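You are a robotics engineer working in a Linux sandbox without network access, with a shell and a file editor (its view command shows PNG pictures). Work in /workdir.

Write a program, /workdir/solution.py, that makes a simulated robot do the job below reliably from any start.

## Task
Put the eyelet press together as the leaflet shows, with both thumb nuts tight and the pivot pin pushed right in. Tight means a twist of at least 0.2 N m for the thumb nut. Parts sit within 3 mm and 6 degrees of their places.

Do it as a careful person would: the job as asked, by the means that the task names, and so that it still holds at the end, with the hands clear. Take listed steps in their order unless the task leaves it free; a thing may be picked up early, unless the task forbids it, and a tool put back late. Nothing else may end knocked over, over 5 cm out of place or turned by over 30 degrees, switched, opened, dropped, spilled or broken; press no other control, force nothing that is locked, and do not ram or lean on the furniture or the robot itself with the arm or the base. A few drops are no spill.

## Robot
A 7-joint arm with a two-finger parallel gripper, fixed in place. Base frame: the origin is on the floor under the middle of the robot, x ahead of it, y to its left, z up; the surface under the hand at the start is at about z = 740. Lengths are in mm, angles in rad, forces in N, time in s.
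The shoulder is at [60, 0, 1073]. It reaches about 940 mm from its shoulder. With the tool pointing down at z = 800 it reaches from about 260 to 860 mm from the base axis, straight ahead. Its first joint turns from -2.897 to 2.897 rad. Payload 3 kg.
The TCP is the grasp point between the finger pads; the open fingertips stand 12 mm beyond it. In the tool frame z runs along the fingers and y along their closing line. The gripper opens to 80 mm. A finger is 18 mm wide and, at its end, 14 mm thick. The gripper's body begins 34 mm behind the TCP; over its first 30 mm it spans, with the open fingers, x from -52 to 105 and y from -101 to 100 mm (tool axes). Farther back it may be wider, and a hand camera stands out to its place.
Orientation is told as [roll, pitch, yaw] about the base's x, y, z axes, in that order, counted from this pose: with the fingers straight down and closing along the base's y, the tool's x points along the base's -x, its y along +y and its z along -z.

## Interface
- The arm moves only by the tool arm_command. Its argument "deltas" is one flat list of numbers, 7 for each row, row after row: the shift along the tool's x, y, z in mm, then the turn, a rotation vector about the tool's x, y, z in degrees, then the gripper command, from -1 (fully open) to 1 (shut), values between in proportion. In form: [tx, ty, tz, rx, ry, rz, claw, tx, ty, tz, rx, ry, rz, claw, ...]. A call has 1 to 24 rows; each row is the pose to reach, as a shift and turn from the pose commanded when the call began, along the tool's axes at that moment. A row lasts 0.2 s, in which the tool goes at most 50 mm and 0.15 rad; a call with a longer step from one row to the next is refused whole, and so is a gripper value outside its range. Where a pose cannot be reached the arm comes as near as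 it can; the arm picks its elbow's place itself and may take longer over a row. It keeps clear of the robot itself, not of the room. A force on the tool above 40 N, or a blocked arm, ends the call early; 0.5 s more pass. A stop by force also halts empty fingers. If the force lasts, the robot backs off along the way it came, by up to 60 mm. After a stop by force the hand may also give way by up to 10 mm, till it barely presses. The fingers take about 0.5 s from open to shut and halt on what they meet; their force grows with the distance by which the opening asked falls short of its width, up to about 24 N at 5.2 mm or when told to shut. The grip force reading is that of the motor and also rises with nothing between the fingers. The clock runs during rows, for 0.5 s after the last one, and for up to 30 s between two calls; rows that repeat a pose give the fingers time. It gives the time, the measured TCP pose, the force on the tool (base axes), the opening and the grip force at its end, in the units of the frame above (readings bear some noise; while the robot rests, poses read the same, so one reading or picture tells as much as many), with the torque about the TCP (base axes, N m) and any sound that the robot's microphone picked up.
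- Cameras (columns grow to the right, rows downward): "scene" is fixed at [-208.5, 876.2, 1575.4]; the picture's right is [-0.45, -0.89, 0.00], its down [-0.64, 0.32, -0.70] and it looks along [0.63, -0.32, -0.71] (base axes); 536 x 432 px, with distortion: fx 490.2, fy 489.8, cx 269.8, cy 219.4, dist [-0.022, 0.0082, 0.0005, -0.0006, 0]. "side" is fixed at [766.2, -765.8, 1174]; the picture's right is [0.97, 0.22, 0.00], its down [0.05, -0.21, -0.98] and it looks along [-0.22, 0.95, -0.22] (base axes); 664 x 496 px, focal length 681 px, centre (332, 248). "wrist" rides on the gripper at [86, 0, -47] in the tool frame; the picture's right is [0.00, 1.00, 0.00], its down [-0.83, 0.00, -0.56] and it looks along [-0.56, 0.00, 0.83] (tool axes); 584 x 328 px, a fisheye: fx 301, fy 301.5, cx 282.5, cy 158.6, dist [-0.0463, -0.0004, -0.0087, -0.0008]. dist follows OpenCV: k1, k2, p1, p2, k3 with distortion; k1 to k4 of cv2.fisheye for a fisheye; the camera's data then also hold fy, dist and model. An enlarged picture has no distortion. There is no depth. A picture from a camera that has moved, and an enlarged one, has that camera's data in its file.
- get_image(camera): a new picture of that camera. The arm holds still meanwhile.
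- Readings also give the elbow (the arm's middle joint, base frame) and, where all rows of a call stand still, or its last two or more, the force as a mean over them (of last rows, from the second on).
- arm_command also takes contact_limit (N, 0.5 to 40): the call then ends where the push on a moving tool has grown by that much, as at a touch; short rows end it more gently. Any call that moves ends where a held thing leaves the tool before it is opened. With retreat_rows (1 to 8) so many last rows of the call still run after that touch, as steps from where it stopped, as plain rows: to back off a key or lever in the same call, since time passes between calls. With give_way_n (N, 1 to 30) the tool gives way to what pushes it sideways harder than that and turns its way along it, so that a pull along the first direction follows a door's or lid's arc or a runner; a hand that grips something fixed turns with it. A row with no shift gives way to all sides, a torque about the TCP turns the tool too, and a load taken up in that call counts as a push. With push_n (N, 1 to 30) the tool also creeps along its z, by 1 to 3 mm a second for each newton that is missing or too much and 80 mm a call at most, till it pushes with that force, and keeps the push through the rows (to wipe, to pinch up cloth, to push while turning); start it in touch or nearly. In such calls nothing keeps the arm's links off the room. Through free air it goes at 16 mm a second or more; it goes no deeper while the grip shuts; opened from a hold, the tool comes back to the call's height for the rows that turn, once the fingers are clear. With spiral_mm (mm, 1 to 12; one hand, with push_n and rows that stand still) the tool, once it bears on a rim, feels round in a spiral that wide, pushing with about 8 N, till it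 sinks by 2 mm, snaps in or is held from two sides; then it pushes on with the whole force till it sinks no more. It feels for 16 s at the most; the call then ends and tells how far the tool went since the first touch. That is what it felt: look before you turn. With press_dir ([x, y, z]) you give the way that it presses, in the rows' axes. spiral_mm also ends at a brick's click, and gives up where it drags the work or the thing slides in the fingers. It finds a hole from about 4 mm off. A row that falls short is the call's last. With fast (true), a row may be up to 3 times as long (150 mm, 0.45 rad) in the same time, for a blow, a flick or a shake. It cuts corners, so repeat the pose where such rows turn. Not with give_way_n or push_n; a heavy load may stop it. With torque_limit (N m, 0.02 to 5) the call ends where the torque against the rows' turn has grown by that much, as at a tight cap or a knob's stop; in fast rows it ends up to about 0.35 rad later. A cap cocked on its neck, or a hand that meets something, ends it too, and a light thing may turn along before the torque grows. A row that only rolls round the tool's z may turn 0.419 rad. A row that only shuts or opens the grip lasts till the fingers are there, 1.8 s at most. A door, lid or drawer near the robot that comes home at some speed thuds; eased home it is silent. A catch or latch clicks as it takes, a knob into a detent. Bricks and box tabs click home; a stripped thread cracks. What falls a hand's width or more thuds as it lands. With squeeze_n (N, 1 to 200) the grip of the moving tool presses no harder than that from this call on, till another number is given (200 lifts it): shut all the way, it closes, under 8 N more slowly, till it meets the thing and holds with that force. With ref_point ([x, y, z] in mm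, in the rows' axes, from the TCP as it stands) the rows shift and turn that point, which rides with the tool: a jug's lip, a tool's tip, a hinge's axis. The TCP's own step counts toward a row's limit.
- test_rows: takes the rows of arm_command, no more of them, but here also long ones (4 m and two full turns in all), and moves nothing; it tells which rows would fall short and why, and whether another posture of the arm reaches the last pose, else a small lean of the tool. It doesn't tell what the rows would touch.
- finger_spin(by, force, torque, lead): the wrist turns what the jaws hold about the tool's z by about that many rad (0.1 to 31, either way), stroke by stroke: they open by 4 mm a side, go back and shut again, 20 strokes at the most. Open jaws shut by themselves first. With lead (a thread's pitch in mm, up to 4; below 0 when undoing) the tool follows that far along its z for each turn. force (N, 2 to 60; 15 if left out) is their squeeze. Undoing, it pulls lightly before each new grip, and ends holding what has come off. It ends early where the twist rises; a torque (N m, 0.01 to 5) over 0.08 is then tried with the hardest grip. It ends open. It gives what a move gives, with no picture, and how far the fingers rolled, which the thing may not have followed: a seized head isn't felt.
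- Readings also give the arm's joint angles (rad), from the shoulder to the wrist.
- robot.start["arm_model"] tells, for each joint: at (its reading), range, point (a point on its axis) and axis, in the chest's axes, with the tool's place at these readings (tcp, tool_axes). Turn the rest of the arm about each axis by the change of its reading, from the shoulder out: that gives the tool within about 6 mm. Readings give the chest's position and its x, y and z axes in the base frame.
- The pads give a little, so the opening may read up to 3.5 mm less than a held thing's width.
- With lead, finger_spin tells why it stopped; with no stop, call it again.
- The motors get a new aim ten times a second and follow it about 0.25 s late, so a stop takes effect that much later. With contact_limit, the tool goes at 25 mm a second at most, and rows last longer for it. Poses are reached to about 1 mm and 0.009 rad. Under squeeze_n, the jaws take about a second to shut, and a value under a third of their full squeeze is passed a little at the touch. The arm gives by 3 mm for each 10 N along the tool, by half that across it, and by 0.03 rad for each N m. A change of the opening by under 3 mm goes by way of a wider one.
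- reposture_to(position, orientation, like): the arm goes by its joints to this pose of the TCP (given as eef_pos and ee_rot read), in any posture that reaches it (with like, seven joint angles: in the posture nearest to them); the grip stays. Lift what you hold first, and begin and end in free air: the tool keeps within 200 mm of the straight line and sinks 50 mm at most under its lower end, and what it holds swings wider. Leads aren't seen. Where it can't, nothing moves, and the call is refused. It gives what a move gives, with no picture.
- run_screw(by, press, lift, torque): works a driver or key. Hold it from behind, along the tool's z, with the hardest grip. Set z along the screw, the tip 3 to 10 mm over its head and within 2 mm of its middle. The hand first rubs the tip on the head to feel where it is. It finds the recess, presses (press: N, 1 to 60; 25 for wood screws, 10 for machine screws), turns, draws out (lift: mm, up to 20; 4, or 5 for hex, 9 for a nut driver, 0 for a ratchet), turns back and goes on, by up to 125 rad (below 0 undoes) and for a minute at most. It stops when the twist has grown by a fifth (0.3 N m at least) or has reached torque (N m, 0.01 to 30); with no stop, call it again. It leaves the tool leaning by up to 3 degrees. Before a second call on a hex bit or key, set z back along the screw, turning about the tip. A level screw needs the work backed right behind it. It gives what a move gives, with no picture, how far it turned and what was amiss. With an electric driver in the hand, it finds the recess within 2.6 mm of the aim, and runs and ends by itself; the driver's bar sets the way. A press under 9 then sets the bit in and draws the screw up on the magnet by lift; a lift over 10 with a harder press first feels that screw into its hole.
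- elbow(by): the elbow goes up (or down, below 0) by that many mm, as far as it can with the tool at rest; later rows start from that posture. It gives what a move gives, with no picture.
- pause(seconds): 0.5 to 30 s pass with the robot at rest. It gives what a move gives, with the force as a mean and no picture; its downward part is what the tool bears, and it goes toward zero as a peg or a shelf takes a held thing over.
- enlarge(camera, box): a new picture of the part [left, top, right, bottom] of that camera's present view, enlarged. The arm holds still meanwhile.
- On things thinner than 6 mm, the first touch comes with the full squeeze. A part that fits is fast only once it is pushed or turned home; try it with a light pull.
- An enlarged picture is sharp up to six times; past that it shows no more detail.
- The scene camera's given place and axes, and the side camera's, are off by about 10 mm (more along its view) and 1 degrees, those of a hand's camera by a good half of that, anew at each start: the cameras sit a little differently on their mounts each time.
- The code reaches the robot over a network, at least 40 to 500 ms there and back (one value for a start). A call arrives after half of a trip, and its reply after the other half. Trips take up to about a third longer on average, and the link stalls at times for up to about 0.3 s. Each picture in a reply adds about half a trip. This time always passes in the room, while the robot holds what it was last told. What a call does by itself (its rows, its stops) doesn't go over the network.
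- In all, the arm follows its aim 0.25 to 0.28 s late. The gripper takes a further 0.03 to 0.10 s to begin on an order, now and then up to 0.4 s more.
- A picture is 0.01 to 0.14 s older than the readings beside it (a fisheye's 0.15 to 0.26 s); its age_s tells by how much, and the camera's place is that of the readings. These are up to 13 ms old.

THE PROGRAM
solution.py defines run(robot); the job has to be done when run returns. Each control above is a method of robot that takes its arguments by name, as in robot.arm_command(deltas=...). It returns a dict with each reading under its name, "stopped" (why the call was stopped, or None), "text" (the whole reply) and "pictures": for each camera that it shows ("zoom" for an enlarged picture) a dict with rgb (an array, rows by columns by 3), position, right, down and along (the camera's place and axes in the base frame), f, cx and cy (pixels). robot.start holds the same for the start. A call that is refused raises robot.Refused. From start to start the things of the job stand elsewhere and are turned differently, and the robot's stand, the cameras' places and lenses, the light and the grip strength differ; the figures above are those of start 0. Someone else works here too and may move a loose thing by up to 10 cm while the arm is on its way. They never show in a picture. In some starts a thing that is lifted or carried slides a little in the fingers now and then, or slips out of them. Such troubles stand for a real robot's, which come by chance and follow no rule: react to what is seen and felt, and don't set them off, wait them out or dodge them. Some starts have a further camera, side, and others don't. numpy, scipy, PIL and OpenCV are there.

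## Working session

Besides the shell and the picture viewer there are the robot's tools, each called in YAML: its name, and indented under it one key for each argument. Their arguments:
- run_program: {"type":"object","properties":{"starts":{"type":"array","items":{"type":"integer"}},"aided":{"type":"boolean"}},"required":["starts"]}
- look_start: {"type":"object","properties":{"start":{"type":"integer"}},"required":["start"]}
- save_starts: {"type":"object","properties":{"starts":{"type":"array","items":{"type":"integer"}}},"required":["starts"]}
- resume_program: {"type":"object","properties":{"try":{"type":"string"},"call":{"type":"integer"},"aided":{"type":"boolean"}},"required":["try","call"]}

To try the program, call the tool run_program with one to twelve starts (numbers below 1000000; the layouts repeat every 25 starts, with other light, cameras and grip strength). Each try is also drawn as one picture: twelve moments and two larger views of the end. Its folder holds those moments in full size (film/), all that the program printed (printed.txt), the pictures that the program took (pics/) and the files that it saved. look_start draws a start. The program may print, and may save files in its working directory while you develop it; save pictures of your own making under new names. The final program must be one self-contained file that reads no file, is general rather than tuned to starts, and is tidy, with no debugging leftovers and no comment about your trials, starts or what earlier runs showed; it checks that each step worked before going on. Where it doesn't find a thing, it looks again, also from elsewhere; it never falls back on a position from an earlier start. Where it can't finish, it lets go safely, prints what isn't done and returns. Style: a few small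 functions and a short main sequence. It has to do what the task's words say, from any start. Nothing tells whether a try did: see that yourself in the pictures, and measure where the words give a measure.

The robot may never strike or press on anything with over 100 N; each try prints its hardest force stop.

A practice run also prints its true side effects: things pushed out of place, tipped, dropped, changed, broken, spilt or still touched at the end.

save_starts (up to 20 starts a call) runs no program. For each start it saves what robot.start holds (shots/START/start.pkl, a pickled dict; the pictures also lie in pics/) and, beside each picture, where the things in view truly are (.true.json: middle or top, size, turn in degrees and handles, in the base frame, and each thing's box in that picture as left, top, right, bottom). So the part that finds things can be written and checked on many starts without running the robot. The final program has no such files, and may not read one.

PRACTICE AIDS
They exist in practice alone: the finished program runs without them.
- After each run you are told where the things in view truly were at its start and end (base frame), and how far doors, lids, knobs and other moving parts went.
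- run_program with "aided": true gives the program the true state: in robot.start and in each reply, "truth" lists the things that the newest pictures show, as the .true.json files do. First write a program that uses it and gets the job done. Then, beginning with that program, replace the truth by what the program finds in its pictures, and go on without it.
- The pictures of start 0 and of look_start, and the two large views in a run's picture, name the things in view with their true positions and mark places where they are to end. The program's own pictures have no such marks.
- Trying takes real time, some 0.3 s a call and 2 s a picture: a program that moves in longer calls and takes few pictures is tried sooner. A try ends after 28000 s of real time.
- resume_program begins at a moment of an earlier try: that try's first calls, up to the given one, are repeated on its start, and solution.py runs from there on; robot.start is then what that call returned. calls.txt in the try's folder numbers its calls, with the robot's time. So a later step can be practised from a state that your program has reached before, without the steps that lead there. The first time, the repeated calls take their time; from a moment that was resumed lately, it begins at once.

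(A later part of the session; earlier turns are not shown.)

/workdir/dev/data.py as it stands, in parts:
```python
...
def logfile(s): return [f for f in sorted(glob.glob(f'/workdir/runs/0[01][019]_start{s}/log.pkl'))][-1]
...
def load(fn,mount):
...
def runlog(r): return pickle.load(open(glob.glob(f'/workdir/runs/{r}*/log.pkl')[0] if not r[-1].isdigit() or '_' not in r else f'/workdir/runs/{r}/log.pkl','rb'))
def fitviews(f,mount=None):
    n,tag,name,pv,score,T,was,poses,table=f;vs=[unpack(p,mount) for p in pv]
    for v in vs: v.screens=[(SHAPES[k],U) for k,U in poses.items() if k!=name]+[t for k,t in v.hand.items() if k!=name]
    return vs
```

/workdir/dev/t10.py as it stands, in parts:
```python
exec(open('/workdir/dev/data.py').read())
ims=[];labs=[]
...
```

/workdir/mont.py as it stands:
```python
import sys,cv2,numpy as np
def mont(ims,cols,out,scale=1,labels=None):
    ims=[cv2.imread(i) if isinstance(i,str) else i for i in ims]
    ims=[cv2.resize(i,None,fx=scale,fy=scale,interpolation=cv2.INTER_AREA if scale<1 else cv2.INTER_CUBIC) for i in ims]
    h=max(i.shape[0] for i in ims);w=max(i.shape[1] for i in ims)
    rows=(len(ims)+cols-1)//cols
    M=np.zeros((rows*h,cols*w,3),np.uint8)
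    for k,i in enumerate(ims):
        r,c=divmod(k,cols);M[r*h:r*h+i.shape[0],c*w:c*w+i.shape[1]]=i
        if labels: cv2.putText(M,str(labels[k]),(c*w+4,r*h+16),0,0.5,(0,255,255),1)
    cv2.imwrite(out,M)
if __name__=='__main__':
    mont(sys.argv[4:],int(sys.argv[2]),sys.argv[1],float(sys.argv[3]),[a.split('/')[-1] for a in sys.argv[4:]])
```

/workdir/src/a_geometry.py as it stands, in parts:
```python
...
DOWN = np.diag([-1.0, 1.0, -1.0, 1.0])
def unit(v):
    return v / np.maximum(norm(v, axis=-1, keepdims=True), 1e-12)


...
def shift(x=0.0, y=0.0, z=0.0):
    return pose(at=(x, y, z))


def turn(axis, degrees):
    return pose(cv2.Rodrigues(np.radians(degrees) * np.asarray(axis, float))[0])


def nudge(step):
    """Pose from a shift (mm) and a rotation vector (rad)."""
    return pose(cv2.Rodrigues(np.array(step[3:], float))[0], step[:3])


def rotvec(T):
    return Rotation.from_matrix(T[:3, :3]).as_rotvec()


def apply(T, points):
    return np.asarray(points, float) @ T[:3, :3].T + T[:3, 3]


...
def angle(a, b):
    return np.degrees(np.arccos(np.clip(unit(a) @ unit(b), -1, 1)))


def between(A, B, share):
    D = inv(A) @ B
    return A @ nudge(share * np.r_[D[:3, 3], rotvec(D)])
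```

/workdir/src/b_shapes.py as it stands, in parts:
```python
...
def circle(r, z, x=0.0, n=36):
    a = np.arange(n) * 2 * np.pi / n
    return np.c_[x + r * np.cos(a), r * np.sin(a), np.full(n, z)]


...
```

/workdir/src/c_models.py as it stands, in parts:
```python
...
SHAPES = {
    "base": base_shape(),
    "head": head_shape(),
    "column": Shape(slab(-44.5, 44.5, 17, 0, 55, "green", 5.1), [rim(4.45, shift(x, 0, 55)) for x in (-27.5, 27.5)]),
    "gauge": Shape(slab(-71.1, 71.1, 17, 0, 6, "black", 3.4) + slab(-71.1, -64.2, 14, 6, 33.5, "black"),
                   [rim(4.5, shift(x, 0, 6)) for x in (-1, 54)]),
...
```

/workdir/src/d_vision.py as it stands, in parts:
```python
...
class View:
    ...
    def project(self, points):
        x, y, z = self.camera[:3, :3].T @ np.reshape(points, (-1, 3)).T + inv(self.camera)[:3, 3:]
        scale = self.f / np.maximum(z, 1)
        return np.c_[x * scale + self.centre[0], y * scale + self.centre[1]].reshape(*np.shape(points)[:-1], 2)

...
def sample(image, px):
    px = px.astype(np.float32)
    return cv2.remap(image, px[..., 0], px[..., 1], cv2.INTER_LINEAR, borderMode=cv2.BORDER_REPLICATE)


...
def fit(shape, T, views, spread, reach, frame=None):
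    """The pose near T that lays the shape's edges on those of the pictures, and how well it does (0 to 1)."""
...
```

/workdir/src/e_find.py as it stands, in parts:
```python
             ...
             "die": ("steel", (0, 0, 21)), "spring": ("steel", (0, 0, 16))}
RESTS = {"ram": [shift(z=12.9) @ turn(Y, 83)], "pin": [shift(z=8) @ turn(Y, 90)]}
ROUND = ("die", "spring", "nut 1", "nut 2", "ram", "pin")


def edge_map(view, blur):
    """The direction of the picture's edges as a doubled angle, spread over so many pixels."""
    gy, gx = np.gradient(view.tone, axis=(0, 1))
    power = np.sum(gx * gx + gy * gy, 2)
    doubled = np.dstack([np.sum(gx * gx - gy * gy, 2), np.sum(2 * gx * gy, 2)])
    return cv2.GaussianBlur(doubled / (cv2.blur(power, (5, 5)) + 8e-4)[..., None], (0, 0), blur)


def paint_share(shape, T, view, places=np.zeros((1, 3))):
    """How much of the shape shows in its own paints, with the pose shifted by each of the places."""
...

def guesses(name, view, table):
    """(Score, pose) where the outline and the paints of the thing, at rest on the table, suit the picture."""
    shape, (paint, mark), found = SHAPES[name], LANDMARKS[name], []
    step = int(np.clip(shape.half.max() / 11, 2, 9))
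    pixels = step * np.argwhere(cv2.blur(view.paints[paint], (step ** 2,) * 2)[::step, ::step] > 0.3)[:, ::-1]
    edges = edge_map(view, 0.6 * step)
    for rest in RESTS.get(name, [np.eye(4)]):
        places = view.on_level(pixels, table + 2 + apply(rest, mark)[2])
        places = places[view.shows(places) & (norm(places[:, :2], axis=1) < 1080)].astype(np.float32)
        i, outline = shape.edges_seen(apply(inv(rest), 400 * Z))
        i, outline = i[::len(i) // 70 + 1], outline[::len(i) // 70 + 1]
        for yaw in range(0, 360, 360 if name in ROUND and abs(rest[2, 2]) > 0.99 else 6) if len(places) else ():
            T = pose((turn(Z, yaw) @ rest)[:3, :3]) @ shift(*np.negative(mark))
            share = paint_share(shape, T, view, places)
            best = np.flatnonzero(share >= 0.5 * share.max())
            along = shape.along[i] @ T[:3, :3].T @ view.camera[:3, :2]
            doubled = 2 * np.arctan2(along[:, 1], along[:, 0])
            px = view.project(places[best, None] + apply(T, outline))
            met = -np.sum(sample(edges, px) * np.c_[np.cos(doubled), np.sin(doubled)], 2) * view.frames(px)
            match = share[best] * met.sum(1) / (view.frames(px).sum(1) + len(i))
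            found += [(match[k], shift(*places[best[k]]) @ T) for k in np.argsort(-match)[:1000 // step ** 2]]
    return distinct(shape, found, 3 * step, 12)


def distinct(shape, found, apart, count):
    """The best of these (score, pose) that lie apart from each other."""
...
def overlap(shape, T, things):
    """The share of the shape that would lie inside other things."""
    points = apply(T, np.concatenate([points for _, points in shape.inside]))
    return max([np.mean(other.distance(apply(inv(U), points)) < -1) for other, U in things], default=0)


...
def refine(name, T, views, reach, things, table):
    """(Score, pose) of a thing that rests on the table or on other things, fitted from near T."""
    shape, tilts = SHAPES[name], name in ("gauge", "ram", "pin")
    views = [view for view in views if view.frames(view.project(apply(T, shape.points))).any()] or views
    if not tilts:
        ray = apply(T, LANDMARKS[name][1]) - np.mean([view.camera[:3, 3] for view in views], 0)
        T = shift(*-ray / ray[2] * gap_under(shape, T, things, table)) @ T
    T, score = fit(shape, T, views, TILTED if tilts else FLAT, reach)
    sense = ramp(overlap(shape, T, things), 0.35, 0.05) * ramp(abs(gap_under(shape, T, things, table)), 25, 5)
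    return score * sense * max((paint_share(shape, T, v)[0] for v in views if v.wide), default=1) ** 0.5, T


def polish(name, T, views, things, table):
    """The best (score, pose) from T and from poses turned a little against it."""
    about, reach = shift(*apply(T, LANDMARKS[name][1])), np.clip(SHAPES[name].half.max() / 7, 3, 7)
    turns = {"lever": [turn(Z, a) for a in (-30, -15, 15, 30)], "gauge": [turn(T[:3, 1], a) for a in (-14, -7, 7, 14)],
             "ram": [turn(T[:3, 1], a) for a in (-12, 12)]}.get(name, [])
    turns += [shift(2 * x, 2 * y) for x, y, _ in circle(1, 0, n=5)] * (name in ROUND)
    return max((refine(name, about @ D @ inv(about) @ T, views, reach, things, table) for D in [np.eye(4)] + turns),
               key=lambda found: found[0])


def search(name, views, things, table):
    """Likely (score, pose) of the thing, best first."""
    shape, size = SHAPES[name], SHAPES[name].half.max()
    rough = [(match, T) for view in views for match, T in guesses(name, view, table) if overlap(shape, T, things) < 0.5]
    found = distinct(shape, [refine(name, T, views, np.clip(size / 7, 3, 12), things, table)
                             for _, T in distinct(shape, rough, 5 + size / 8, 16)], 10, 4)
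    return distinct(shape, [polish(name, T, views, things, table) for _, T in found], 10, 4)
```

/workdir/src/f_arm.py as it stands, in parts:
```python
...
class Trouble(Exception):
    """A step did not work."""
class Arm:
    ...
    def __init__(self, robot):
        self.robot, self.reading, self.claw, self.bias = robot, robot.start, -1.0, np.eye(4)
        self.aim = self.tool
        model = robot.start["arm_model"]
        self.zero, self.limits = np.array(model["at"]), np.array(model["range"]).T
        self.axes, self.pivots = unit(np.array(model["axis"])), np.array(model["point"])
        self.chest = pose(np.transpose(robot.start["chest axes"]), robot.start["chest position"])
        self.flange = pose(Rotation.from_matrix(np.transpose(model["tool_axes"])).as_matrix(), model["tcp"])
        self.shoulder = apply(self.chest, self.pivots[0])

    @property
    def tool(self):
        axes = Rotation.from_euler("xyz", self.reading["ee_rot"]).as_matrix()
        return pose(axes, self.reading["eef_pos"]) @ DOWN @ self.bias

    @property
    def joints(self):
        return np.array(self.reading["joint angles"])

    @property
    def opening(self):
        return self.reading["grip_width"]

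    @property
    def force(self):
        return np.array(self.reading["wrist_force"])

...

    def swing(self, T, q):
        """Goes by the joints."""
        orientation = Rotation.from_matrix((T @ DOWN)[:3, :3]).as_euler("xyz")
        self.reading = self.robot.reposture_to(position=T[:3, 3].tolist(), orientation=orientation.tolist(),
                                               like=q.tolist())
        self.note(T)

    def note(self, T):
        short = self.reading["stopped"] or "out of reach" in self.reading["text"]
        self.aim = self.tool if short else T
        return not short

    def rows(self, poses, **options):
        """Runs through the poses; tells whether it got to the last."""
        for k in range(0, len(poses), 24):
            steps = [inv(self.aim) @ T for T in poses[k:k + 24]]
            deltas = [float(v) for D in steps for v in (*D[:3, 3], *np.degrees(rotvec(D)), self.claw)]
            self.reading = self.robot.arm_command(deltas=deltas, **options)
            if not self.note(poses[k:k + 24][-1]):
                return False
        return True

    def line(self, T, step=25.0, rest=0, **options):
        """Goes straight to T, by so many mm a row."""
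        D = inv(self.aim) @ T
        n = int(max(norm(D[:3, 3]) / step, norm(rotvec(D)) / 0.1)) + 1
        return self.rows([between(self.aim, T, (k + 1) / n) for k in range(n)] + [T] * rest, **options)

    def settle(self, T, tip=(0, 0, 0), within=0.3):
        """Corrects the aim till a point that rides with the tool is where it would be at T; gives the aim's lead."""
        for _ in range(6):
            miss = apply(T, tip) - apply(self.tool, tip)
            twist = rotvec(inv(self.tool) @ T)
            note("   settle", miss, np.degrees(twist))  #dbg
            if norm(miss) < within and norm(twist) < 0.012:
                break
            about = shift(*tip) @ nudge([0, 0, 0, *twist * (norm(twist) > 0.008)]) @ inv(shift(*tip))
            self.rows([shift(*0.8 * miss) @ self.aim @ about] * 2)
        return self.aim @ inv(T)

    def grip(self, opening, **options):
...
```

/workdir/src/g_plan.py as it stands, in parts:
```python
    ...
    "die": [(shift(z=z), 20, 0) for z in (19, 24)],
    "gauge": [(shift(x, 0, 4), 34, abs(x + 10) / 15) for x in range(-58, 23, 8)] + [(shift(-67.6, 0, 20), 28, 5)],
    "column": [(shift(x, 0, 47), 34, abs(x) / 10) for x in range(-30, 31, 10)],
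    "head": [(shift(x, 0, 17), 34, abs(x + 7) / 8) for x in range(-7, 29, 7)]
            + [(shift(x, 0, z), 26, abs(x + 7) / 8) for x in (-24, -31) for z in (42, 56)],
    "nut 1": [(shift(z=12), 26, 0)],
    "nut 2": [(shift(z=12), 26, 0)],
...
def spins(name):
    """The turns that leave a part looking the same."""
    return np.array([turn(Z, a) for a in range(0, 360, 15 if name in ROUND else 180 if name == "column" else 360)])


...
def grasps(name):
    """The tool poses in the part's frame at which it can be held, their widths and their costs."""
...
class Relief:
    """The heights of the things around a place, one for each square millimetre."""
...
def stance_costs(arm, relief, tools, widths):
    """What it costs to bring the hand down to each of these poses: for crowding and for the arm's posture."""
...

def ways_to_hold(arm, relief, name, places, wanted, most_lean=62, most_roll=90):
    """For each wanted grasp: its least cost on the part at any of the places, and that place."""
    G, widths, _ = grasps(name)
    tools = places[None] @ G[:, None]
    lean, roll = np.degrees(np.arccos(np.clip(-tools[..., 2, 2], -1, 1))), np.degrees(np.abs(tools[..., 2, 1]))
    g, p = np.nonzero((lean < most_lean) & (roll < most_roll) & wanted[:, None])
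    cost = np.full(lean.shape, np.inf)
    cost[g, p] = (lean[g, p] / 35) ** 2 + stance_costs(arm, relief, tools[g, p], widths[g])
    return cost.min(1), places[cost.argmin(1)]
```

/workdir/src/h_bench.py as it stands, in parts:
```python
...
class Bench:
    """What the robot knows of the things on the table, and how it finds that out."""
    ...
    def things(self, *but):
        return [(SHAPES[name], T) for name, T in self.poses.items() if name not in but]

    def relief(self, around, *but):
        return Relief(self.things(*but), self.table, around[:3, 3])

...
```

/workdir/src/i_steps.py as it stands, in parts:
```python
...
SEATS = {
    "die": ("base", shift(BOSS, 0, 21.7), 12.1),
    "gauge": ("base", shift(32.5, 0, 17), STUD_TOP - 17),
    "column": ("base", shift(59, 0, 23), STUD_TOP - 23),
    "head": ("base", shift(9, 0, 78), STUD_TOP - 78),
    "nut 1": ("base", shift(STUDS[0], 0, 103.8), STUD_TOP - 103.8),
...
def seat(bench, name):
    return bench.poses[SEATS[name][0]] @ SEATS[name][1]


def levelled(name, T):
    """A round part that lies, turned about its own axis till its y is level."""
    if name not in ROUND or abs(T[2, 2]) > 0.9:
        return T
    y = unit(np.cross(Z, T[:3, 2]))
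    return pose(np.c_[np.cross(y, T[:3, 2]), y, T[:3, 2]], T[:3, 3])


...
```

View /workdir/m.png

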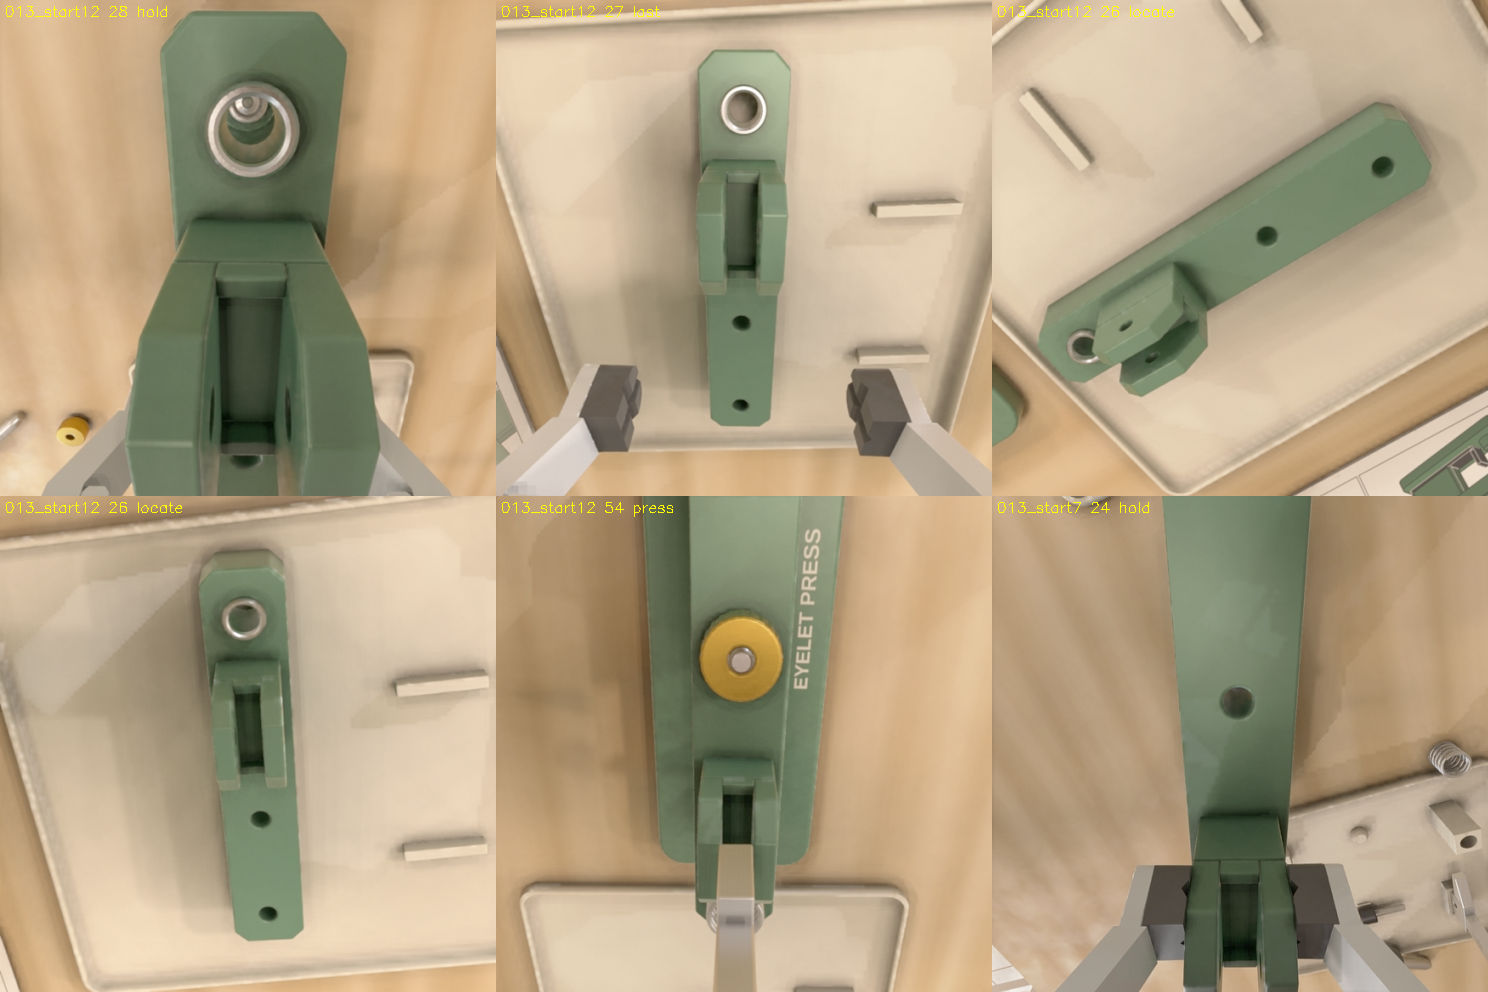

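```bash
cd /workdir && cat > dev/moves.py <<'EOF'
import pickle,sys,numpy as np,glob
for fn in sorted(f for a in sys.argv[1:] for f in glob.glob(f'/workdir/runs/{a}/log.pkl')):
    st,log,fits,_=pickle.load(open(fn,'rb'));last={};out=[]
    for k,l in enumerate([(0,0,st)]+log):
        for t in l[2].get('truth') or []:
            n,c=t['name'],np.array(t['centre'])
            if n=='thumb nut':
                near=[m for m in last if m.startswith(n) and np.linalg.norm(last[m][0]-c)<4]
                n=near[0] if near else n+str(k)+str(c[0])
                if not near and c[2]<770: out.append(f'nut@{k}{c.astype(int)}')
            if n in last and np.linalg.norm(c-last[n][0])>5 and abs(c[2]-last[n][0][2])<12: out.append(f'{n} calls {last[n][1]}-{k} by {(c-last[n][0]).astype(int)}')
            last[n]=c,k
    print(fn.split('/')[-2],'; '.join(out))
EOF
python dev/moves.py '013*'; cat > dev/t11.py <<'EOF'
exec(open('/workdir/dev/data.py').read())
D=[]
for r in ('013_start3','013_start7','013_start12'):
    for f in runlog(r)[2]:
        if f[2]=='head' and f[4]>0.3 and f[1]!='seated':
            for v in fitviews(f): D.append((v,fit(SHAPES['head'],f[5],[v],[1,1,1,.3,.3,1],1.3)[0]))
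def scan(xs,zs,half=4):
    S=np.zeros((len(zs),len(xs)))
    for v,T in D:
        v.screens=v.screens+[(SHAPES['head'],T)]
        for i,z in enumerate(zs):
            for j,x in enumerate(xs):
                P=apply(T,[(x,y,z) for y in np.linspace(-half,half,7)]);px=v.project(P);a=unit(px[-1]-px[0]);a=np.array([a[1],-a[0]])
                g=norm((sample(v.tone,(px+a)[None])-sample(v.tone,(px-a)[None]))[0].mean(0));S[i,j]+=g/(g+.1)
    k=np.dstack(np.unravel_index(np.argsort(-S.ravel())[:8],S.shape))[0];print([(round(xs[j],1),round(zs[i],1),round(S[i,j],1)) for i,j in k].__repr__().replace('np.float64',''))
print(len(D))
zs=np.arange(51.6,58,.3)
scan(np.arange(-54.5,-50,.2),zs);scan(np.arange(-58,-55,.2),zs);scan(np.arange(-23,-18.5,.2),zs);scan(np.arange(-18,-15,.2),zs)
EOF
export OMP_NUM_THREADS=1; python dev/t11.py; python - <<'EOF'
import json,glob
seen={}
for f in glob.glob('/workdir/shots/*/pics/*.true.json'):
    d=json.load(open(f))
    for t in (d if isinstance(d,list) else d.get('things',d)):
        if t.get('tilt',0)==0: seen.setdefault(t['name'],set()).add(tuple(t['size']))
for k,v in seen.items():
    if any(w in k for w in('press','die','gauge','column','spring','pin','nut','tray')): print(k,list(v)[:3])
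EOF
```

```text
013_start12 nut@0[ 478 -158  748]; nut@0[ 561 -198  752]; lower die calls 51-52 by [-78  89   1]; lower die calls 55-56 by [  0   3 -11]; lower die calls 62-63 by [ 0 -1 -5]; lower die calls 65-66 by [  0   0 -11]; edge gauge calls 85-86 by [  90 -403    0]; edge gauge calls 89-90 by [ -1   1 -10]; edge gauge calls 93-94 by [ 1  0 -8]; column block calls 118-119 by [110 -62  -1]; column block calls 122-123 by [  0  -2 -11]; column block calls 129-130 by [ 0  1 -9]; press head calls 158-159 by [ -21 -249   -1]; press head calls 162-163 by [ 0  0 -9]; press head calls 169-170 by [ 0  0 -8]; press head calls 172-173 by [ 0  0 -8]; nut@242[569 -47 751]; return spring calls 263-264 by [173 429  -1]; return spring calls 267-268 by [-1  2 -7]; press ram calls 300-301 by [ 3 -4 -3]; press ram calls 307-308 by [ 1  0 -6]; press ram calls 311-312 by [-1  1 -5]; press lever calls 335-336 by [-75 311  -1]; press lever calls 336-337 by [ -1   2 -11]; press lever calls 339-340 by [ -1   1 -11]; press lever calls 346-347 by [ 1  0 -6]; pivot pin calls 373-374 by [-64 314   0]; pivot pin calls 377-378 by [13  1 -3]
013_start14 nut@0[623 320 752]; nut@0[720 201 752]; lower die calls 53-54 by [-201  170    0]; lower die calls 57-58 by [ 0  2 -9]; lower die calls 64-65 by [ 0  0 -7]
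013_start3 nut@0[ 613 -203  752]; nut@0[ 503 -346  748]; lower die calls 56-57 by [ 72 208   1]; lower die calls 60-61 by [  0  -1 -11]; lower die calls 67-68 by [ 0  0 -7]; edge gauge calls 90-91 by [  93 -299   -4]; edge gauge calls 101-102 by [ 0 -1 -7]; column block calls 126-127 by [-218   75   -1]; column block calls 130-131 by [  0  -4 -10]; press head calls 163-164 by [ -62 -262    1]; press head calls 167-168 by [  1  -1 -10]; press base calls 212-213 by [30  8  0]; lower die calls 212-213 by [62 22  0]; edge gauge calls 212-213 by [13  2  0]; press head calls 212-213 by [25  6  0]; press ram calls 212-213 by [ 55 -51   1]; nut@247[646 353 755]; return spring calls 267-268 by [ -3 264   0]; return spring calls 271-272 by [-2  1 -6]; return spring calls 278-279 by [ 0  1 -8]; press ram calls 323-324 by [-5 10 -9]; press ram calls 330-331 by [ 0 -1 -8]; press ram calls 332-333 by [ 0  0 -6]; return spring calls 333-334 by [-29   3   0]; return spring calls 334-335 by [-73  -1   0]; press ram calls 334-335 by [-47 -29 -10]; press lever calls 354-355 by [-132  252    1]; press lever calls 355-356 by [  1   0 -11]; press lever calls 365-366 by [ 0  0 -7]; press lever calls 367-368 by [ 0  0 -6]
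013_start7 nut@0[ 506 -100  748]; nut@0[ 617 -212  752]; lower die calls 51-52 by [-70  99   1]; lower die calls 55-56 by [  0   1 -10]; edge gauge calls 83-84 by [  91 -324    6]; edge gauge calls 87-88 by [  0   0 -10]; edge gauge calls 94-95 by [ 0 -2 -9]; column block calls 118-119 by [-110  -24    1]; column block calls 122-123 by [ -2  -3 -11]; press head calls 152-153 by [ -90 -245    1]; press head calls 156-157 by [  2   3 -11]; press base calls 203-204 by [  7 -14   0]; lower die calls 203-204 by [ 32 -18   0]; edge gauge calls 203-204 by [ -6 -13   0]; column block calls 203-204 by [-16 -12   0]; press head calls 203-204 by [  5 -13   0]; press base calls 238-239 by [ 2 -5  0]; lower die calls 238-239 by [ 1 -5  0]; edge gauge calls 238-239 by [ 2 -6  0]; column block calls 238-239 by [ 3 -6  0]; press head calls 238-239 by [ 2 -5  0]; nut@239[645 183 766]; return spring calls 259-260 by [-152   57    0]; return spring calls 264-265 by [ 2 -4 -4]; return spring calls 267-268 by [1 0 5]; press ram calls 300-301 by [-2 -4 -8]; press ram calls 305-306 by [ 0  0 -7]; press ram calls 307-308 by [ 0 -1 -5]; press lever calls 329-330 by [-138  233    1]; press lever calls 333-334 by [-2 -8 -9]; press lever calls 340-341 by [ 0 -1 -8]; press lever calls 342-343 by [ 0  0 -8]; return spring calls 343-344 by [  1 -39   1]
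13
[((-54.1), (54.3), (5.5)), ((-53.9), (54.6), (5.4)), ((-53.3), (51.6), (5.4)), ((-54.1), (54.6), (5.4)), ((-54.1), (54.9), (5.3)), ((-54.1), (54.0), (5.3)), ((-54.5), (53.7), (5.3)), ((-53.9), (54.3), (5.3))]
[((-56.2), (51.6), (7.0)), ((-56.4), (51.6), (6.7)), ((-56.0), (51.6), (6.3)), ((-56.4), (51.9), (6.3)), ((-56.6), (51.6), (6.2)), ((-56.2), (51.9), (6.2)), ((-56.6), (52.2), (5.9)), ((-56.6), (51.9), (5.9))]
[((-20.0), (51.6), (6.2)), ((-20.2), (51.6), (6.0)), ((-19.8), (51.6), (6.0)), ((-20.0), (51.9), (5.9)), ((-19.8), (51.9), (5.8)), ((-20.4), (51.6), (5.8)), ((-20.2), (51.9), (5.6)), ((-18.6), (54.3), (5.6))]
[((-17.2), (51.6), (6.9)), ((-17.0), (51.6), (6.9)), ((-16.8), (51.6), (6.7)), ((-17.4), (51.6), (6.6)), ((-16.8), (51.9), (6.6)), ((-17.0), (51.9), (6.5)), ((-16.6), (51.6), (6.4)), ((-16.6), (51.9), (6.3))]
press base [(215.0, 85.0, 123.0)]
lower die [(20.0, 20.0, 29.0)]
column block [(89.0, 34.0, 55.0)]
press head [(189.0, 34.0, 72.0)]
return spring [(24.0, 24.0, 22.0)]
press lever [(74.0, 21.0, 129.0)]
thumb nut [(26.0, 25.0, 16.0)]
narrow cream tray [(220.0, 240.0, 44.0)]
edge gauge [(142.0, 34.0, 34.0)]
wide cream tray [(250.0, 240.0, 12.0)]
```

```bash
cd /workdir && cat > dev/t12.py <<'EOF'
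exec(open('/workdir/dev/data.py').read())
import types
FO={**pickle.load(open('/workdir/dev/found0.pkl','rb')),**pickle.load(open('/workdir/dev/found13.pkl','rb'))}
f=[x for x in runlog('013_start14')[2] if x[1]=='locate'][-1];FO[14]={**f[7],'gauge':f[5]}
ims=[];labs=[]
for s,n in eval(sys.argv[1]):
    st=pickle.load(open(f'/workdir/shots/{s}/start.pkl','rb'));b=Bench(types.SimpleNamespace(start=st));b.poses=dict(FO[s]);b.table=b.poses['base'][2,3]
    for m in SEATS:
        if m==n: break
        b.poses[m]=seat(b,m)
    G,w,c=grasps(n);T=levelled(n,b.poses[n])
    t,_=ways_to_hold(b.arm,b.relief(T,n),n,T@spins(n),c<np.inf,most_roll=22)
    t2,_=ways_to_hold(b.arm,Relief([],b.table,T[:3,3]),n,T@spins(n),c<np.inf,most_roll=22)
    t3,_=ways_to_hold(b.arm,b.relief(T,n,'leaflet'),n,T@spins(n),c<np.inf,most_roll=22)
    print(s,n,'r %.0f'%norm(T[:2,3]),'z %.1f'%(T[2,3]-b.table),'tilt %.0f'%angle(T[:3,2],Z),'picks',np.isfinite(t).sum(),'w/o leaflet',np.isfinite(t3).sum(),'empty',np.isfinite(t2).sum(),'of',len(G))
    H=Relief(b.things(),b.table,T[:3,3],190).heights-b.table
    im=cv2.applyColorMap((np.sqrt(np.clip(H,0,160)/160)*255).astype(np.uint8)[::-1,::-1],cv2.COLORMAP_TURBO);cv2.circle(im,(190,190),3,(255,255,255),-1)
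    d=unit(T[:2,3]);cv2.line(im,(190,190),(int(190+60*d[1]),int(190+60*d[0])),(255,255,255));ims.append(im);labs.append(f'{s} {n}')
mont(ims,5,'/workdir/m.png',.8,labs)
EOF
export OMP_NUM_THREADS=1; python dev/t12.py "[(0,'die'),(1,'column'),(17,'column'),(2,'gauge'),(8,'gauge'),(14,'gauge'),(21,'gauge'),(13,'spring'),(13,'pin'),(18,'pin')]+[(s,'ram') for s in (1,2,5,6,8,9,13,18,20,22)]"
```

```text
0 die r 920 z 1.0 tilt 0 picks 0 w/o leaflet 0 empty 45 of 400
1 column r 897 z 1.0 tilt 0 picks 0 w/o leaflet 0 empty 0 of 1315
17 column r 866 z 5.1 tilt 0 picks 0 w/o leaflet 0 empty 0 of 1315
2 gauge r 711 z 12.8 tilt 1 picks 43 w/o leaflet 43 empty 709 of 2784
8 gauge r 808 z 8.7 tilt 17 picks 0 w/o leaflet 0 empty 95 of 2784
14 gauge r 833 z -0.1 tilt 0 picks 28 w/o leaflet 28 empty 66 of 2784
21 gauge r 663 z 8.2 tilt 8 picks 15 w/o leaflet 15 empty 344 of 2784
13 spring r 922 z 1.0 tilt 0 picks 0 w/o leaflet 0 empty 45 of 432
13 pin r 759 z 9.4 tilt 92 picks 13 w/o leaflet 13 empty 138 of 551
18 pin r 800 z 10.2 tilt 94 picks 12 w/o leaflet 12 empty 106 of 551
1 ram r 664 z 16.4 tilt 83 picks 208 w/o leaflet 208 empty 427 of 701
2 ram r 602 z 13.7 tilt 83 picks 388 w/o leaflet 388 empty 397 of 701
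5 ram r 540 z 12.8 tilt 85 picks 325 w/o leaflet 325 empty 356 of 701
6 ram r 894 z 13.1 tilt 84 picks 46 w/o leaflet 46 empty 64 of 701
8 ram r 932 z 13.7 tilt 85 picks 14 w/o leaflet 14 empty 14 of 701
9 ram r 744 z 21.8 tilt 82 picks 297 w/o leaflet 297 empty 418 of 701
13 ram r 905 z 11.2 tilt 84 picks 0 w/o leaflet 0 empty 0 of 701
18 ram r 837 z 17.8 tilt 89 picks 143 w/o leaflet 143 empty 413 of 701
20 ram r 820 z 17.1 tilt 82 picks 196 w/o leaflet 196 empty 346 of 701
22 ram r 942 z 15.4 tilt 81 picks 0 w/o leaflet 0 empty 29 of 701
```

View /workdir/m.png

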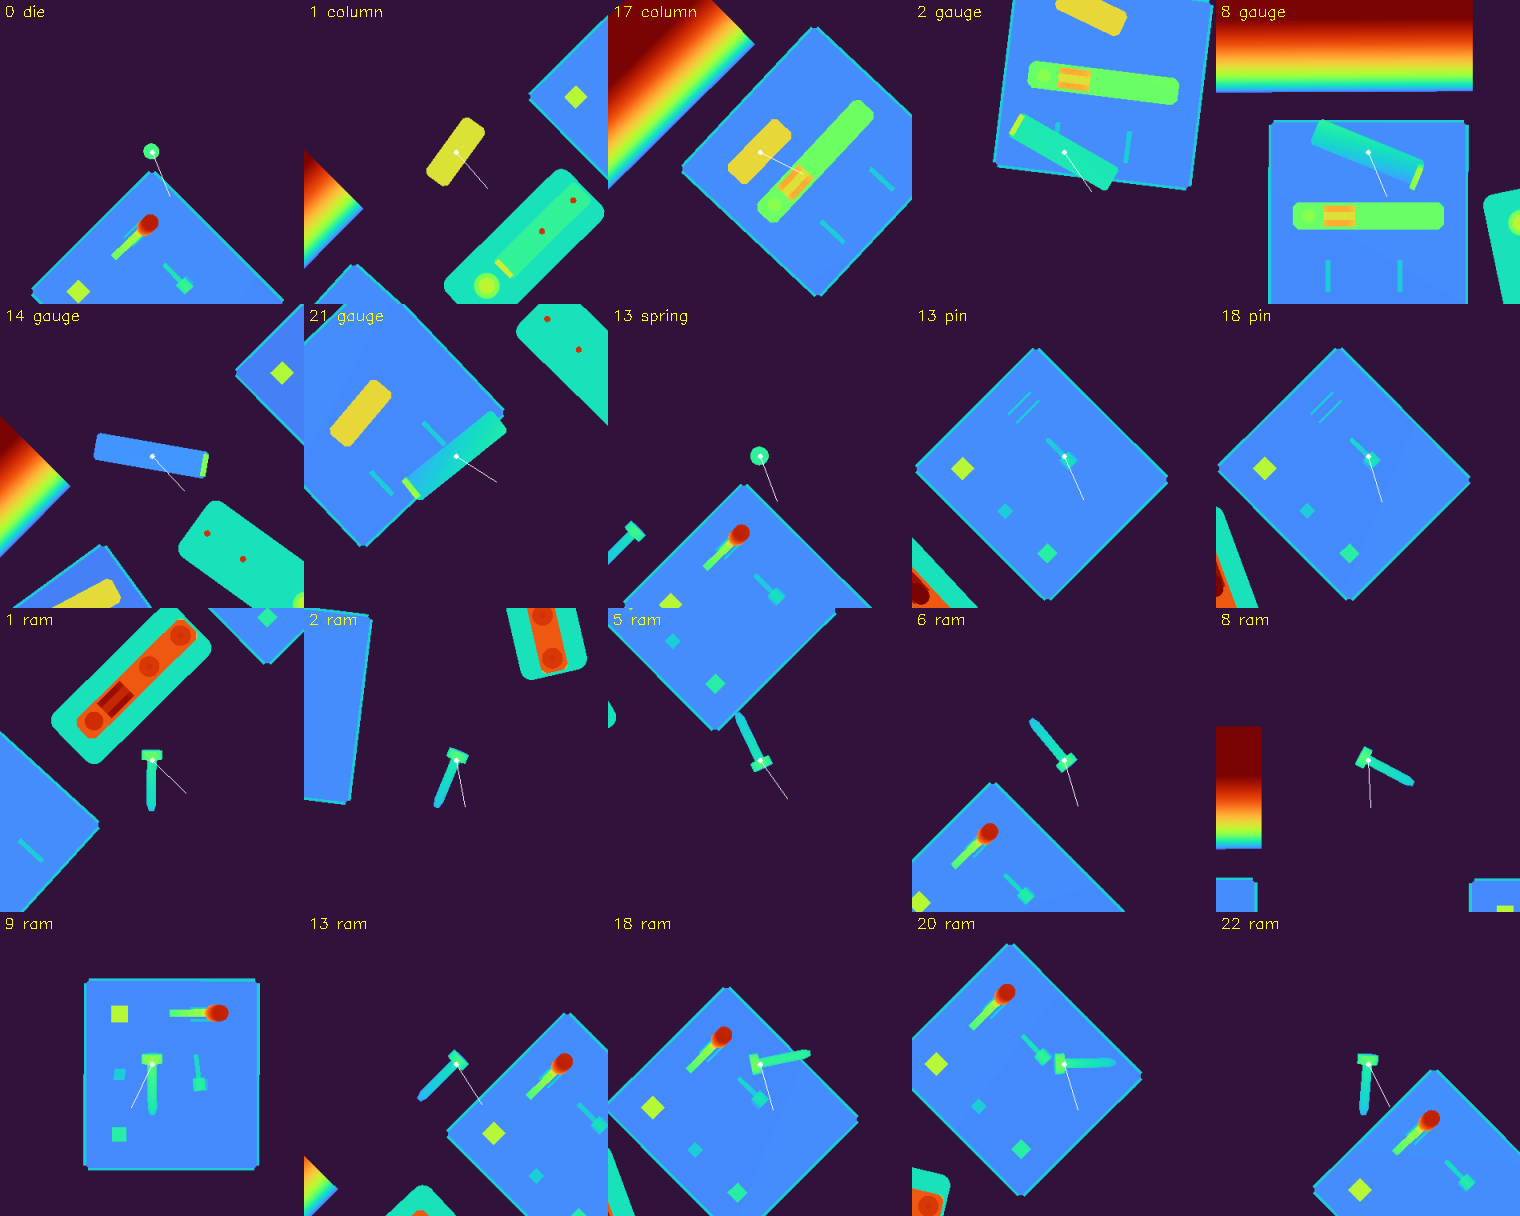

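```bash
cd /workdir && cat > dev/t13.py <<'EOF'
exec(open('/workdir/dev/data.py').read())
for r in sys.argv[1:]:
    st,log,fits,_=runlog(r);line=''
    for f in fits:
        if f[1]=='hold' and f[2] in('die','column','head','nut 1','nut 2','gauge'):
            v=fitviews(f)[0];T,s=fit(SHAPES[f[2]],f[5],[v],[5,5,5,3,3,3],1.3,v.tool);H=inv(v.tool)@T;p=apply(inv(H),(0,0,5));p[1]=0
            if f[2] in ROUND: p[0]=0;line+=f" {f[2]} xy {apply(H,p)[:2]}"
            else: y=H[:3,1]*np.sign(H[1,1]);line+=f" {f[2]} y {apply(H,p)[1]:.2f} yaw {np.degrees(-y[0]):.2f} roll {np.degrees(y[2]):.2f}"
    print(r,line)
EOF
export OMP_NUM_THREADS=1; python dev/t13.py 013_start3 013_start7 013_start12; grep -n enlarge runs/013_start12/calls.txt | head -12 | tr '\n' ';'; python mont.py m.png 5 0.52 runs/013_start12/pics/0{17,20,24,25,26}_zoom.png
```

```text
013_start3  die xy [-0.98 -0.09] gauge y -0.08 yaw 0.06 roll -0.05 column y -0.06 yaw -0.19 roll 0.17 head y 0.04 yaw -0.22 roll -0.22 nut 1 xy [ 0.86 -0.1 ] nut 2 xy [ 0.12 -0.12]
013_start7  die xy [-0.21  0.01] gauge y 0.02 yaw 0.23 roll -0.06 column y 0.02 yaw 0.22 roll -0.28 head y -0.01 yaw 0.06 roll 0.18 nut 1 xy [ 0.79 -0.02] nut 2 xy [ 0.8  -0.05]
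013_start12  die xy [-2.03  0.02] gauge y -0.07 yaw 0.81 roll -1.23 column y 0.06 yaw 0.10 roll 0.09 head y 0.05 yaw 0.17 roll -0.00 nut 1 xy [ 0.13 -0.01] nut 2 xy [ 1.16 -0.01]
3:3 4.0 s enlarge;5:5 6.0 s enlarge;7:7 7.8 s enlarge;9:9 9.8 s enlarge;11:11 11.6 s enlarge;14:14 18.9 s enlarge;17:17 23.0 s enlarge;20:20 27.3 s enlarge;21:21 27.6 s enlarge;22:22 27.9 s enlarge;24:24 51.7 s enlarge;26:26 57.2 s enlarge;
```

View /workdir/m.png

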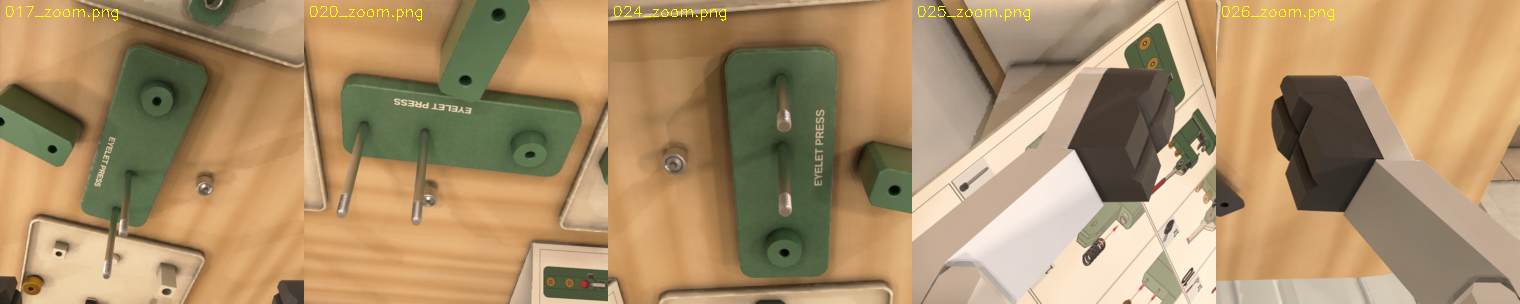

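```bash
cd /workdir && cp -r src /tmp/src_v1 && python - <<'EOF'
import re
def sub(f,a,b):
    s=open(f).read();assert s.count(a)==1,(f,a,s.count(a));open(f,'w').write(s.replace(a,b))
f='src/e_find.py'
sub(f,'''RESTS = {"ram": [shift(z=12.9) @ turn(Y, 83)], "pin": [shift(z=8) @ turn(Y, 90)]}
ROUND = ("die", "spring", "nut 1", "nut 2", "ram", "pin")
''','''ROUND = ("die", "spring", "nut 1", "nut 2", "ram", "pin")
# How a part can rest on the table, as turns about its x and y: first as it is laid out, then as it may fall.
RESTS = {"die": [(0, 0), (0, 90), (0, 153)], "gauge": [(0, 0), (93, 0), (-93, 0), (0, 191.5)],
         "column": [(0, 0), (90, 0), (0, 90)], "head": [(0, 0), (90, 0), (-90, 0)],
         "nut 1": [(0, 0), (0, 90), (0, 180)], "nut 2": [(0, 0), (0, 90), (0, 180)], "spring": [(0, 0), (0, 90)],
         "ram": [(0, 83), (0, 180)], "lever": [(0, 0), (86, 0), (-86, 0)], "pin": [(0, 90), (0, 180)]}


def rests(name):
    turns = [turn(X, x) @ turn(Y, y) for x, y in RESTS.get(name, [(0, 0)])]
    return [shift(z=-apply(R, SHAPES[name].corners)[:, 2].min() * (name in RESTS)) @ R for R in turns]
''')
sub(f,'def guesses(name, view, table):','def guesses(name, rest, view, table):')
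s=open(f).read()
a=s.index('    for rest in RESTS.get(name, [np.eye(4)]):\n');b=s.index('    return distinct(shape, found, 3 * step, 12)')
body=s[a:b].split('\n',1)[1]
s=s[:a]+''.join(l[4:] for l in body.splitlines(True))+s[b:]
s=s.replace('< 1080)]','< 1030)]')
open(f,'w').write(s)
sub(f,'name in ("gauge", "ram", "pin")\n','name == "gauge" or T[2, 2] < 0.99\n')
sub(f,'def search(name, views, things, table):\n    """Likely (score, pose) of the thing, best first."""','def search(name, rest, views, things, table):\n    """Likely (score, pose) of the thing where it rests this way up, best first."""')
sub(f,'''    rough = [(match, T) for view in views for match, T in guesses(name, view, table) if overlap(shape, T, things) < 0.5]''',
'''    rough = [(match, T) for view in views for match, T in guesses(name, rest, view, table)
             if overlap(shape, T, things) < 0.5]''')
sub(f,'''             "ram": [turn(T[:3, 1], a) for a in (-12, 12)]}.get(name, [])''','''             "ram": [turn(T[:3, 1], a) for a in (-12, 12)], "pin": [turn(T[:3, 1], -10)]}.get(name, [])''')

f='src/f_arm.py'
s=open(f).read()
s=s[:s.index('    def swing(self')]+'''    def swing(self, T, q):
        """Goes by the joints."""
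        orientation = Rotation.from_matrix((T @ DOWN)[:3, :3]).as_euler("xyz")
        return self.arrived(T, self.robot.reposture_to(position=T[:3, 3].tolist(), orientation=orientation.tolist(),
                                                       like=q.tolist()))

    def arrived(self, T, reading):
        self.reading = reading
        short = reading["stopped"] or "out of reach" in reading["text"]
        self.aim = self.tool if short else T
        if self.claw == 1 and self.opening < self.load - 5:
            raise Trouble("it is not in the fingers")
        return not short

    def rows(self, poses, **options):
        """Runs through the poses; tells whether it got to the last."""
        for part in (poses[k:k + 24] for k in range(0, len(poses), 24)):
            steps = [inv(self.aim) @ T for T in part]
            deltas = [float(v) for D in steps for v in (*D[:3, 3], *np.degrees(rotvec(D)), self.claw)]
            if not self.arrived(part[-1], self.robot.arm_command(deltas=deltas, **options)):
                return False
        return True

    def line(self, T, step=25.0, rest=0, **options):
        """Goes straight to T, by so many mm a row."""
        D = inv(self.aim) @ T
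        n = int(max(norm(D[:3, 3]) / step, norm(rotvec(D)) / 0.1)) + 1
        return self.rows([between(self.aim, T, (k + 1) / n) for k in range(n)] + [T] * rest, **options)

    def creep(self, T):
        """Goes slowly to T, where nothing should be in the way."""
        if not self.line(T, 4, rest=1, contact_limit=5) and norm(self.tool[:3, 3] - T[:3, 3]) > 3:
            raise Trouble("something is in the way")

    def settle(self, T, tip=(0, 0, 0)):
        """Corrects the aim till a point that rides with the tool is where it would be at T."""
        for gain in (0.8, 0.6, 0.5, 0.4):
            miss, twist = apply(T, tip) - apply(self.tool, tip), rotvec(inv(self.tool) @ T)
            if norm(miss) < 0.55 and norm(twist) < 0.012:
                break
            about = shift(*tip) @ nudge([0, 0, 0, *twist * (norm(twist) > 0.008)]) @ inv(shift(*tip))
            self.rows([shift(*gain * miss) @ self.aim @ about] * 2)

    def press(self, way, force, rows):
        """Pushes this way with so many newtons, and gives way to the sides meanwhile."""
        self.rows([self.aim] * rows, push_n=force, give_way_n=1.5, press_dir=(way @ self.aim[:3, :3]).tolist())
        self.aim = self.tool

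    def open(self, opening):
        self.claw = 1 - min(opening, 80) / 40
        self.rows([self.aim] * 2)

    def shut(self, width):
        """Shuts the fingers on a thing of this width; from now on each move checks that it is still there."""
        self.claw, self.load = 1, width
        self.rows([self.aim] * 3, squeeze_n=200)
'''
s=s.replace('''        self.aim = self.tool
        model''','''        self.aim, self.load = self.tool, 0.0
        model''')
s=s.replace('''    @property
    def force(self):
        return np.array(self.reading["wrist_force"])
''','''    @property
    def force(self):
        return np.array(self.reading["wrist_force"])

    @property
    def twist(self):
        """The torque that the tool puts out about its own z."""
        return -np.dot(self.reading["wrist_torque"], self.tool[:3, 2])
''')
open(f,'w').write(s)

f='src/g_plan.py'
s=open(f).read()
s=s.replace('''    "gauge": [(shift(x, 0, 4), 34, abs(x + 10) / 15) for x in range(-58, 23, 8)] + [(shift(-67.6, 0, 20), 28, 5)],
    "column": [(shift(x, 0, 47), 34, abs(x) / 10) for x in range(-30, 31, 10)],
''','''    "gauge": [(shift(x, 0, 4), 34, abs(x) / 40) for x in range(-56, 57, 14)]
             + [(shift(-67.6, 0, 20), 28, 1.5), (shift(-67.65, 0, 24) @ turn(Z, 90), 6.9, 5)],
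    "column": [(shift(x, 0, 47), 34, abs(x) / 10) for x in range(-36, 37, 12)]
              + [(shift(x, y, 27.5) @ turn(X, 90), 55, 4) for x in (-34, 34) for y in (-8, 8)],
''').replace('''for x in (-24, -31) for z in (42, 56)],''','''for x in (-24, -31) for z in (42, 56)]
            + [(shift(-36.5, 0, 48) @ turn(Z, 90), 40, 5)],''')
s=s[:s.index('def ways_to_hold')]+'''def ways_to_hold(arm, relief, G, widths, places, most_lean=62, most_roll=22):
    """For each grasp and each row of like places: the least cost of holding the part there, and at which of them."""
    up = np.einsum("psi,gij->gpsj", places[..., 2, :3], G[:, :3, :3])
    lean, roll = np.degrees(np.arccos(np.clip(-up[..., 2], -1, 1))), np.degrees(np.abs(up[..., 1]))
    g, p, s = np.nonzero((lean < most_lean) & (roll < most_roll))
    cost = np.full(lean.shape, np.inf)
    cost[g, p, s] = (lean[g, p, s] / 35) ** 2 + stance_costs(arm, relief, places[p, s] @ G[g], widths[g])
    return cost.min(2), cost.argmin(2)
'''
open(f,'w').write(s)
EOF
cat > dev/t14.py <<'EOF'
exec(open('/workdir/dev/data.py').read())
FO={**pickle.load(open('/workdir/dev/found0.pkl','rb')),**pickle.load(open('/workdir/dev/found13.pkl','rb'))}
for s in range(25):
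    st,log=pickle.load(open(logfile(s),'rb'));tr={t['name']:t for l in [(0,0,st)]+log for t in l[2].get('truth') or []};T=FO[s]['leaflet'];t=tr.get('eyelet press leaflet')
    P=np.array([apply(inv(T),U[:3,3]) for n,U in FO[s].items() if n!='leaflet'])
    print(s,apply(inv(T),t['centre']).round() if t else None,'robot',inv(T)[:2,3].round(),'things',P.min(0)[:2].round(),P.max(0)[:2].round(),'tcp',apply(inv(T),st['eef_pos'])[:2].round(),[n for n,t in tr.items() if t['centre'][2]>735 and not any(w in n for w in('press','die','gauge','column','spring','pin','nut','tray'))])
EOF
export OMP_NUM_THREADS=1; python dev/t14.py
```

```text
0 [  3.  92. 133.] robot [ 361. -876.] things [  81. -329.] [709. -24.] tcp [ 585. -390.] []
1 [ -0.  92. 132.] robot [ 277. -926.] things [   3. -433.] [722. -31.] tcp [ 130. -523.] []
2 [ -1.  93. 132.] robot [ 383. -823.] things [ -28. -293.] [721.  25.] tcp [ 423. -310.] []
3 [-441. -109.  132.] robot [  -58. -1026.] things [-442. -527.] [ 286. -201.] tcp [   5. -648.] []
4 [-421.  -99.  133.] robot [ -105. -1023.] things [-387. -554.] [ 300. -260.] tcp [-279. -653.] []
5 [  2.  98. 132.] robot [ 406. -860.] things [  43. -326.] [665. -57.] tcp [ 516. -341.] []
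6 None robot [  58. 1090.] things [-364.  223.] [366. 546.] tcp [358. 692.] []
7 [  0. 103. 132.] robot [ 430. -815.] things [ -34. -310.] [669. -68.] tcp [ 349. -337.] ['hem marker base']
8 [  3. 102. 132.] robot [ 394. -820.] things [  74. -308.] [746. 111.] tcp [ 282. -298.] []
9 [101.  94. 132.] robot [ 390. -817.] things [ 205. -303.] [749. -21.] tcp [ 445. -347.] []
10 [  2.  93. 132.] robot [ 271. -822.] things [ -28. -334.] [706. -25.] tcp [ 609. -473.] []
11 None robot [ 496. -817.] things [  13. -322.] [742.  -3.] tcp [ 501. -408.] ['skirt on a hanger']
12 [  0.  91. 132.] robot [ 378. -828.] things [ -49. -446.] [685. -90.] tcp [ 229. -334.] []
13 [-99.  94. 132.] robot [ 227. -875.] things [ -93. -310.] [651.   7.] tcp [  49. -458.] []
14 [423. 123. 132.] robot [ 140. 1089.] things [-306.  258.] [372. 528.] tcp [116. 605.] []
15 [  1.  93. 132.] robot [ 234. -878.] things [  24. -323.] [652. -49.] tcp [   0. -411.] []
16 [  2.  98. 132.] robot [ 249. -929.] things [  40. -349.] [734. -34.] tcp [ 458. -575.] []
17 None robot [ 387. -924.] things [ 123. -274.] [734. -27.] tcp [ 651. -517.] []
18 [  2.  95. 132.] robot [ 212. -878.] things [ -19. -327.] [728. -96.] tcp [ 504. -581.] []
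19 [102.  92. 132.] robot [ 336. -824.] things [  55. -344.] [740.  46.] tcp [ 476. -387.] []
20 [  3.  92. 133.] robot [ 217. -933.] things [ -13. -342.] [670. -89.] tcp [ 351. -407.] []
21 None robot [ 226. -926.] things [  40. -339.] [651. -79.] tcp [  28. -424.] []
22 None robot [ 342. -871.] things [  38. -301.] [724.  30.] tcp [ 585. -451.] []
23 [  2.  97. 132.] robot [ 303. -815.] things [  20. -326.] [727. -70.] tcp [ 586. -421.] []
24 [  1.  91. 132.] robot [ 265. -836.] things [  42. -343.] [616. -87.] tcp [ 470. -506.] []
```

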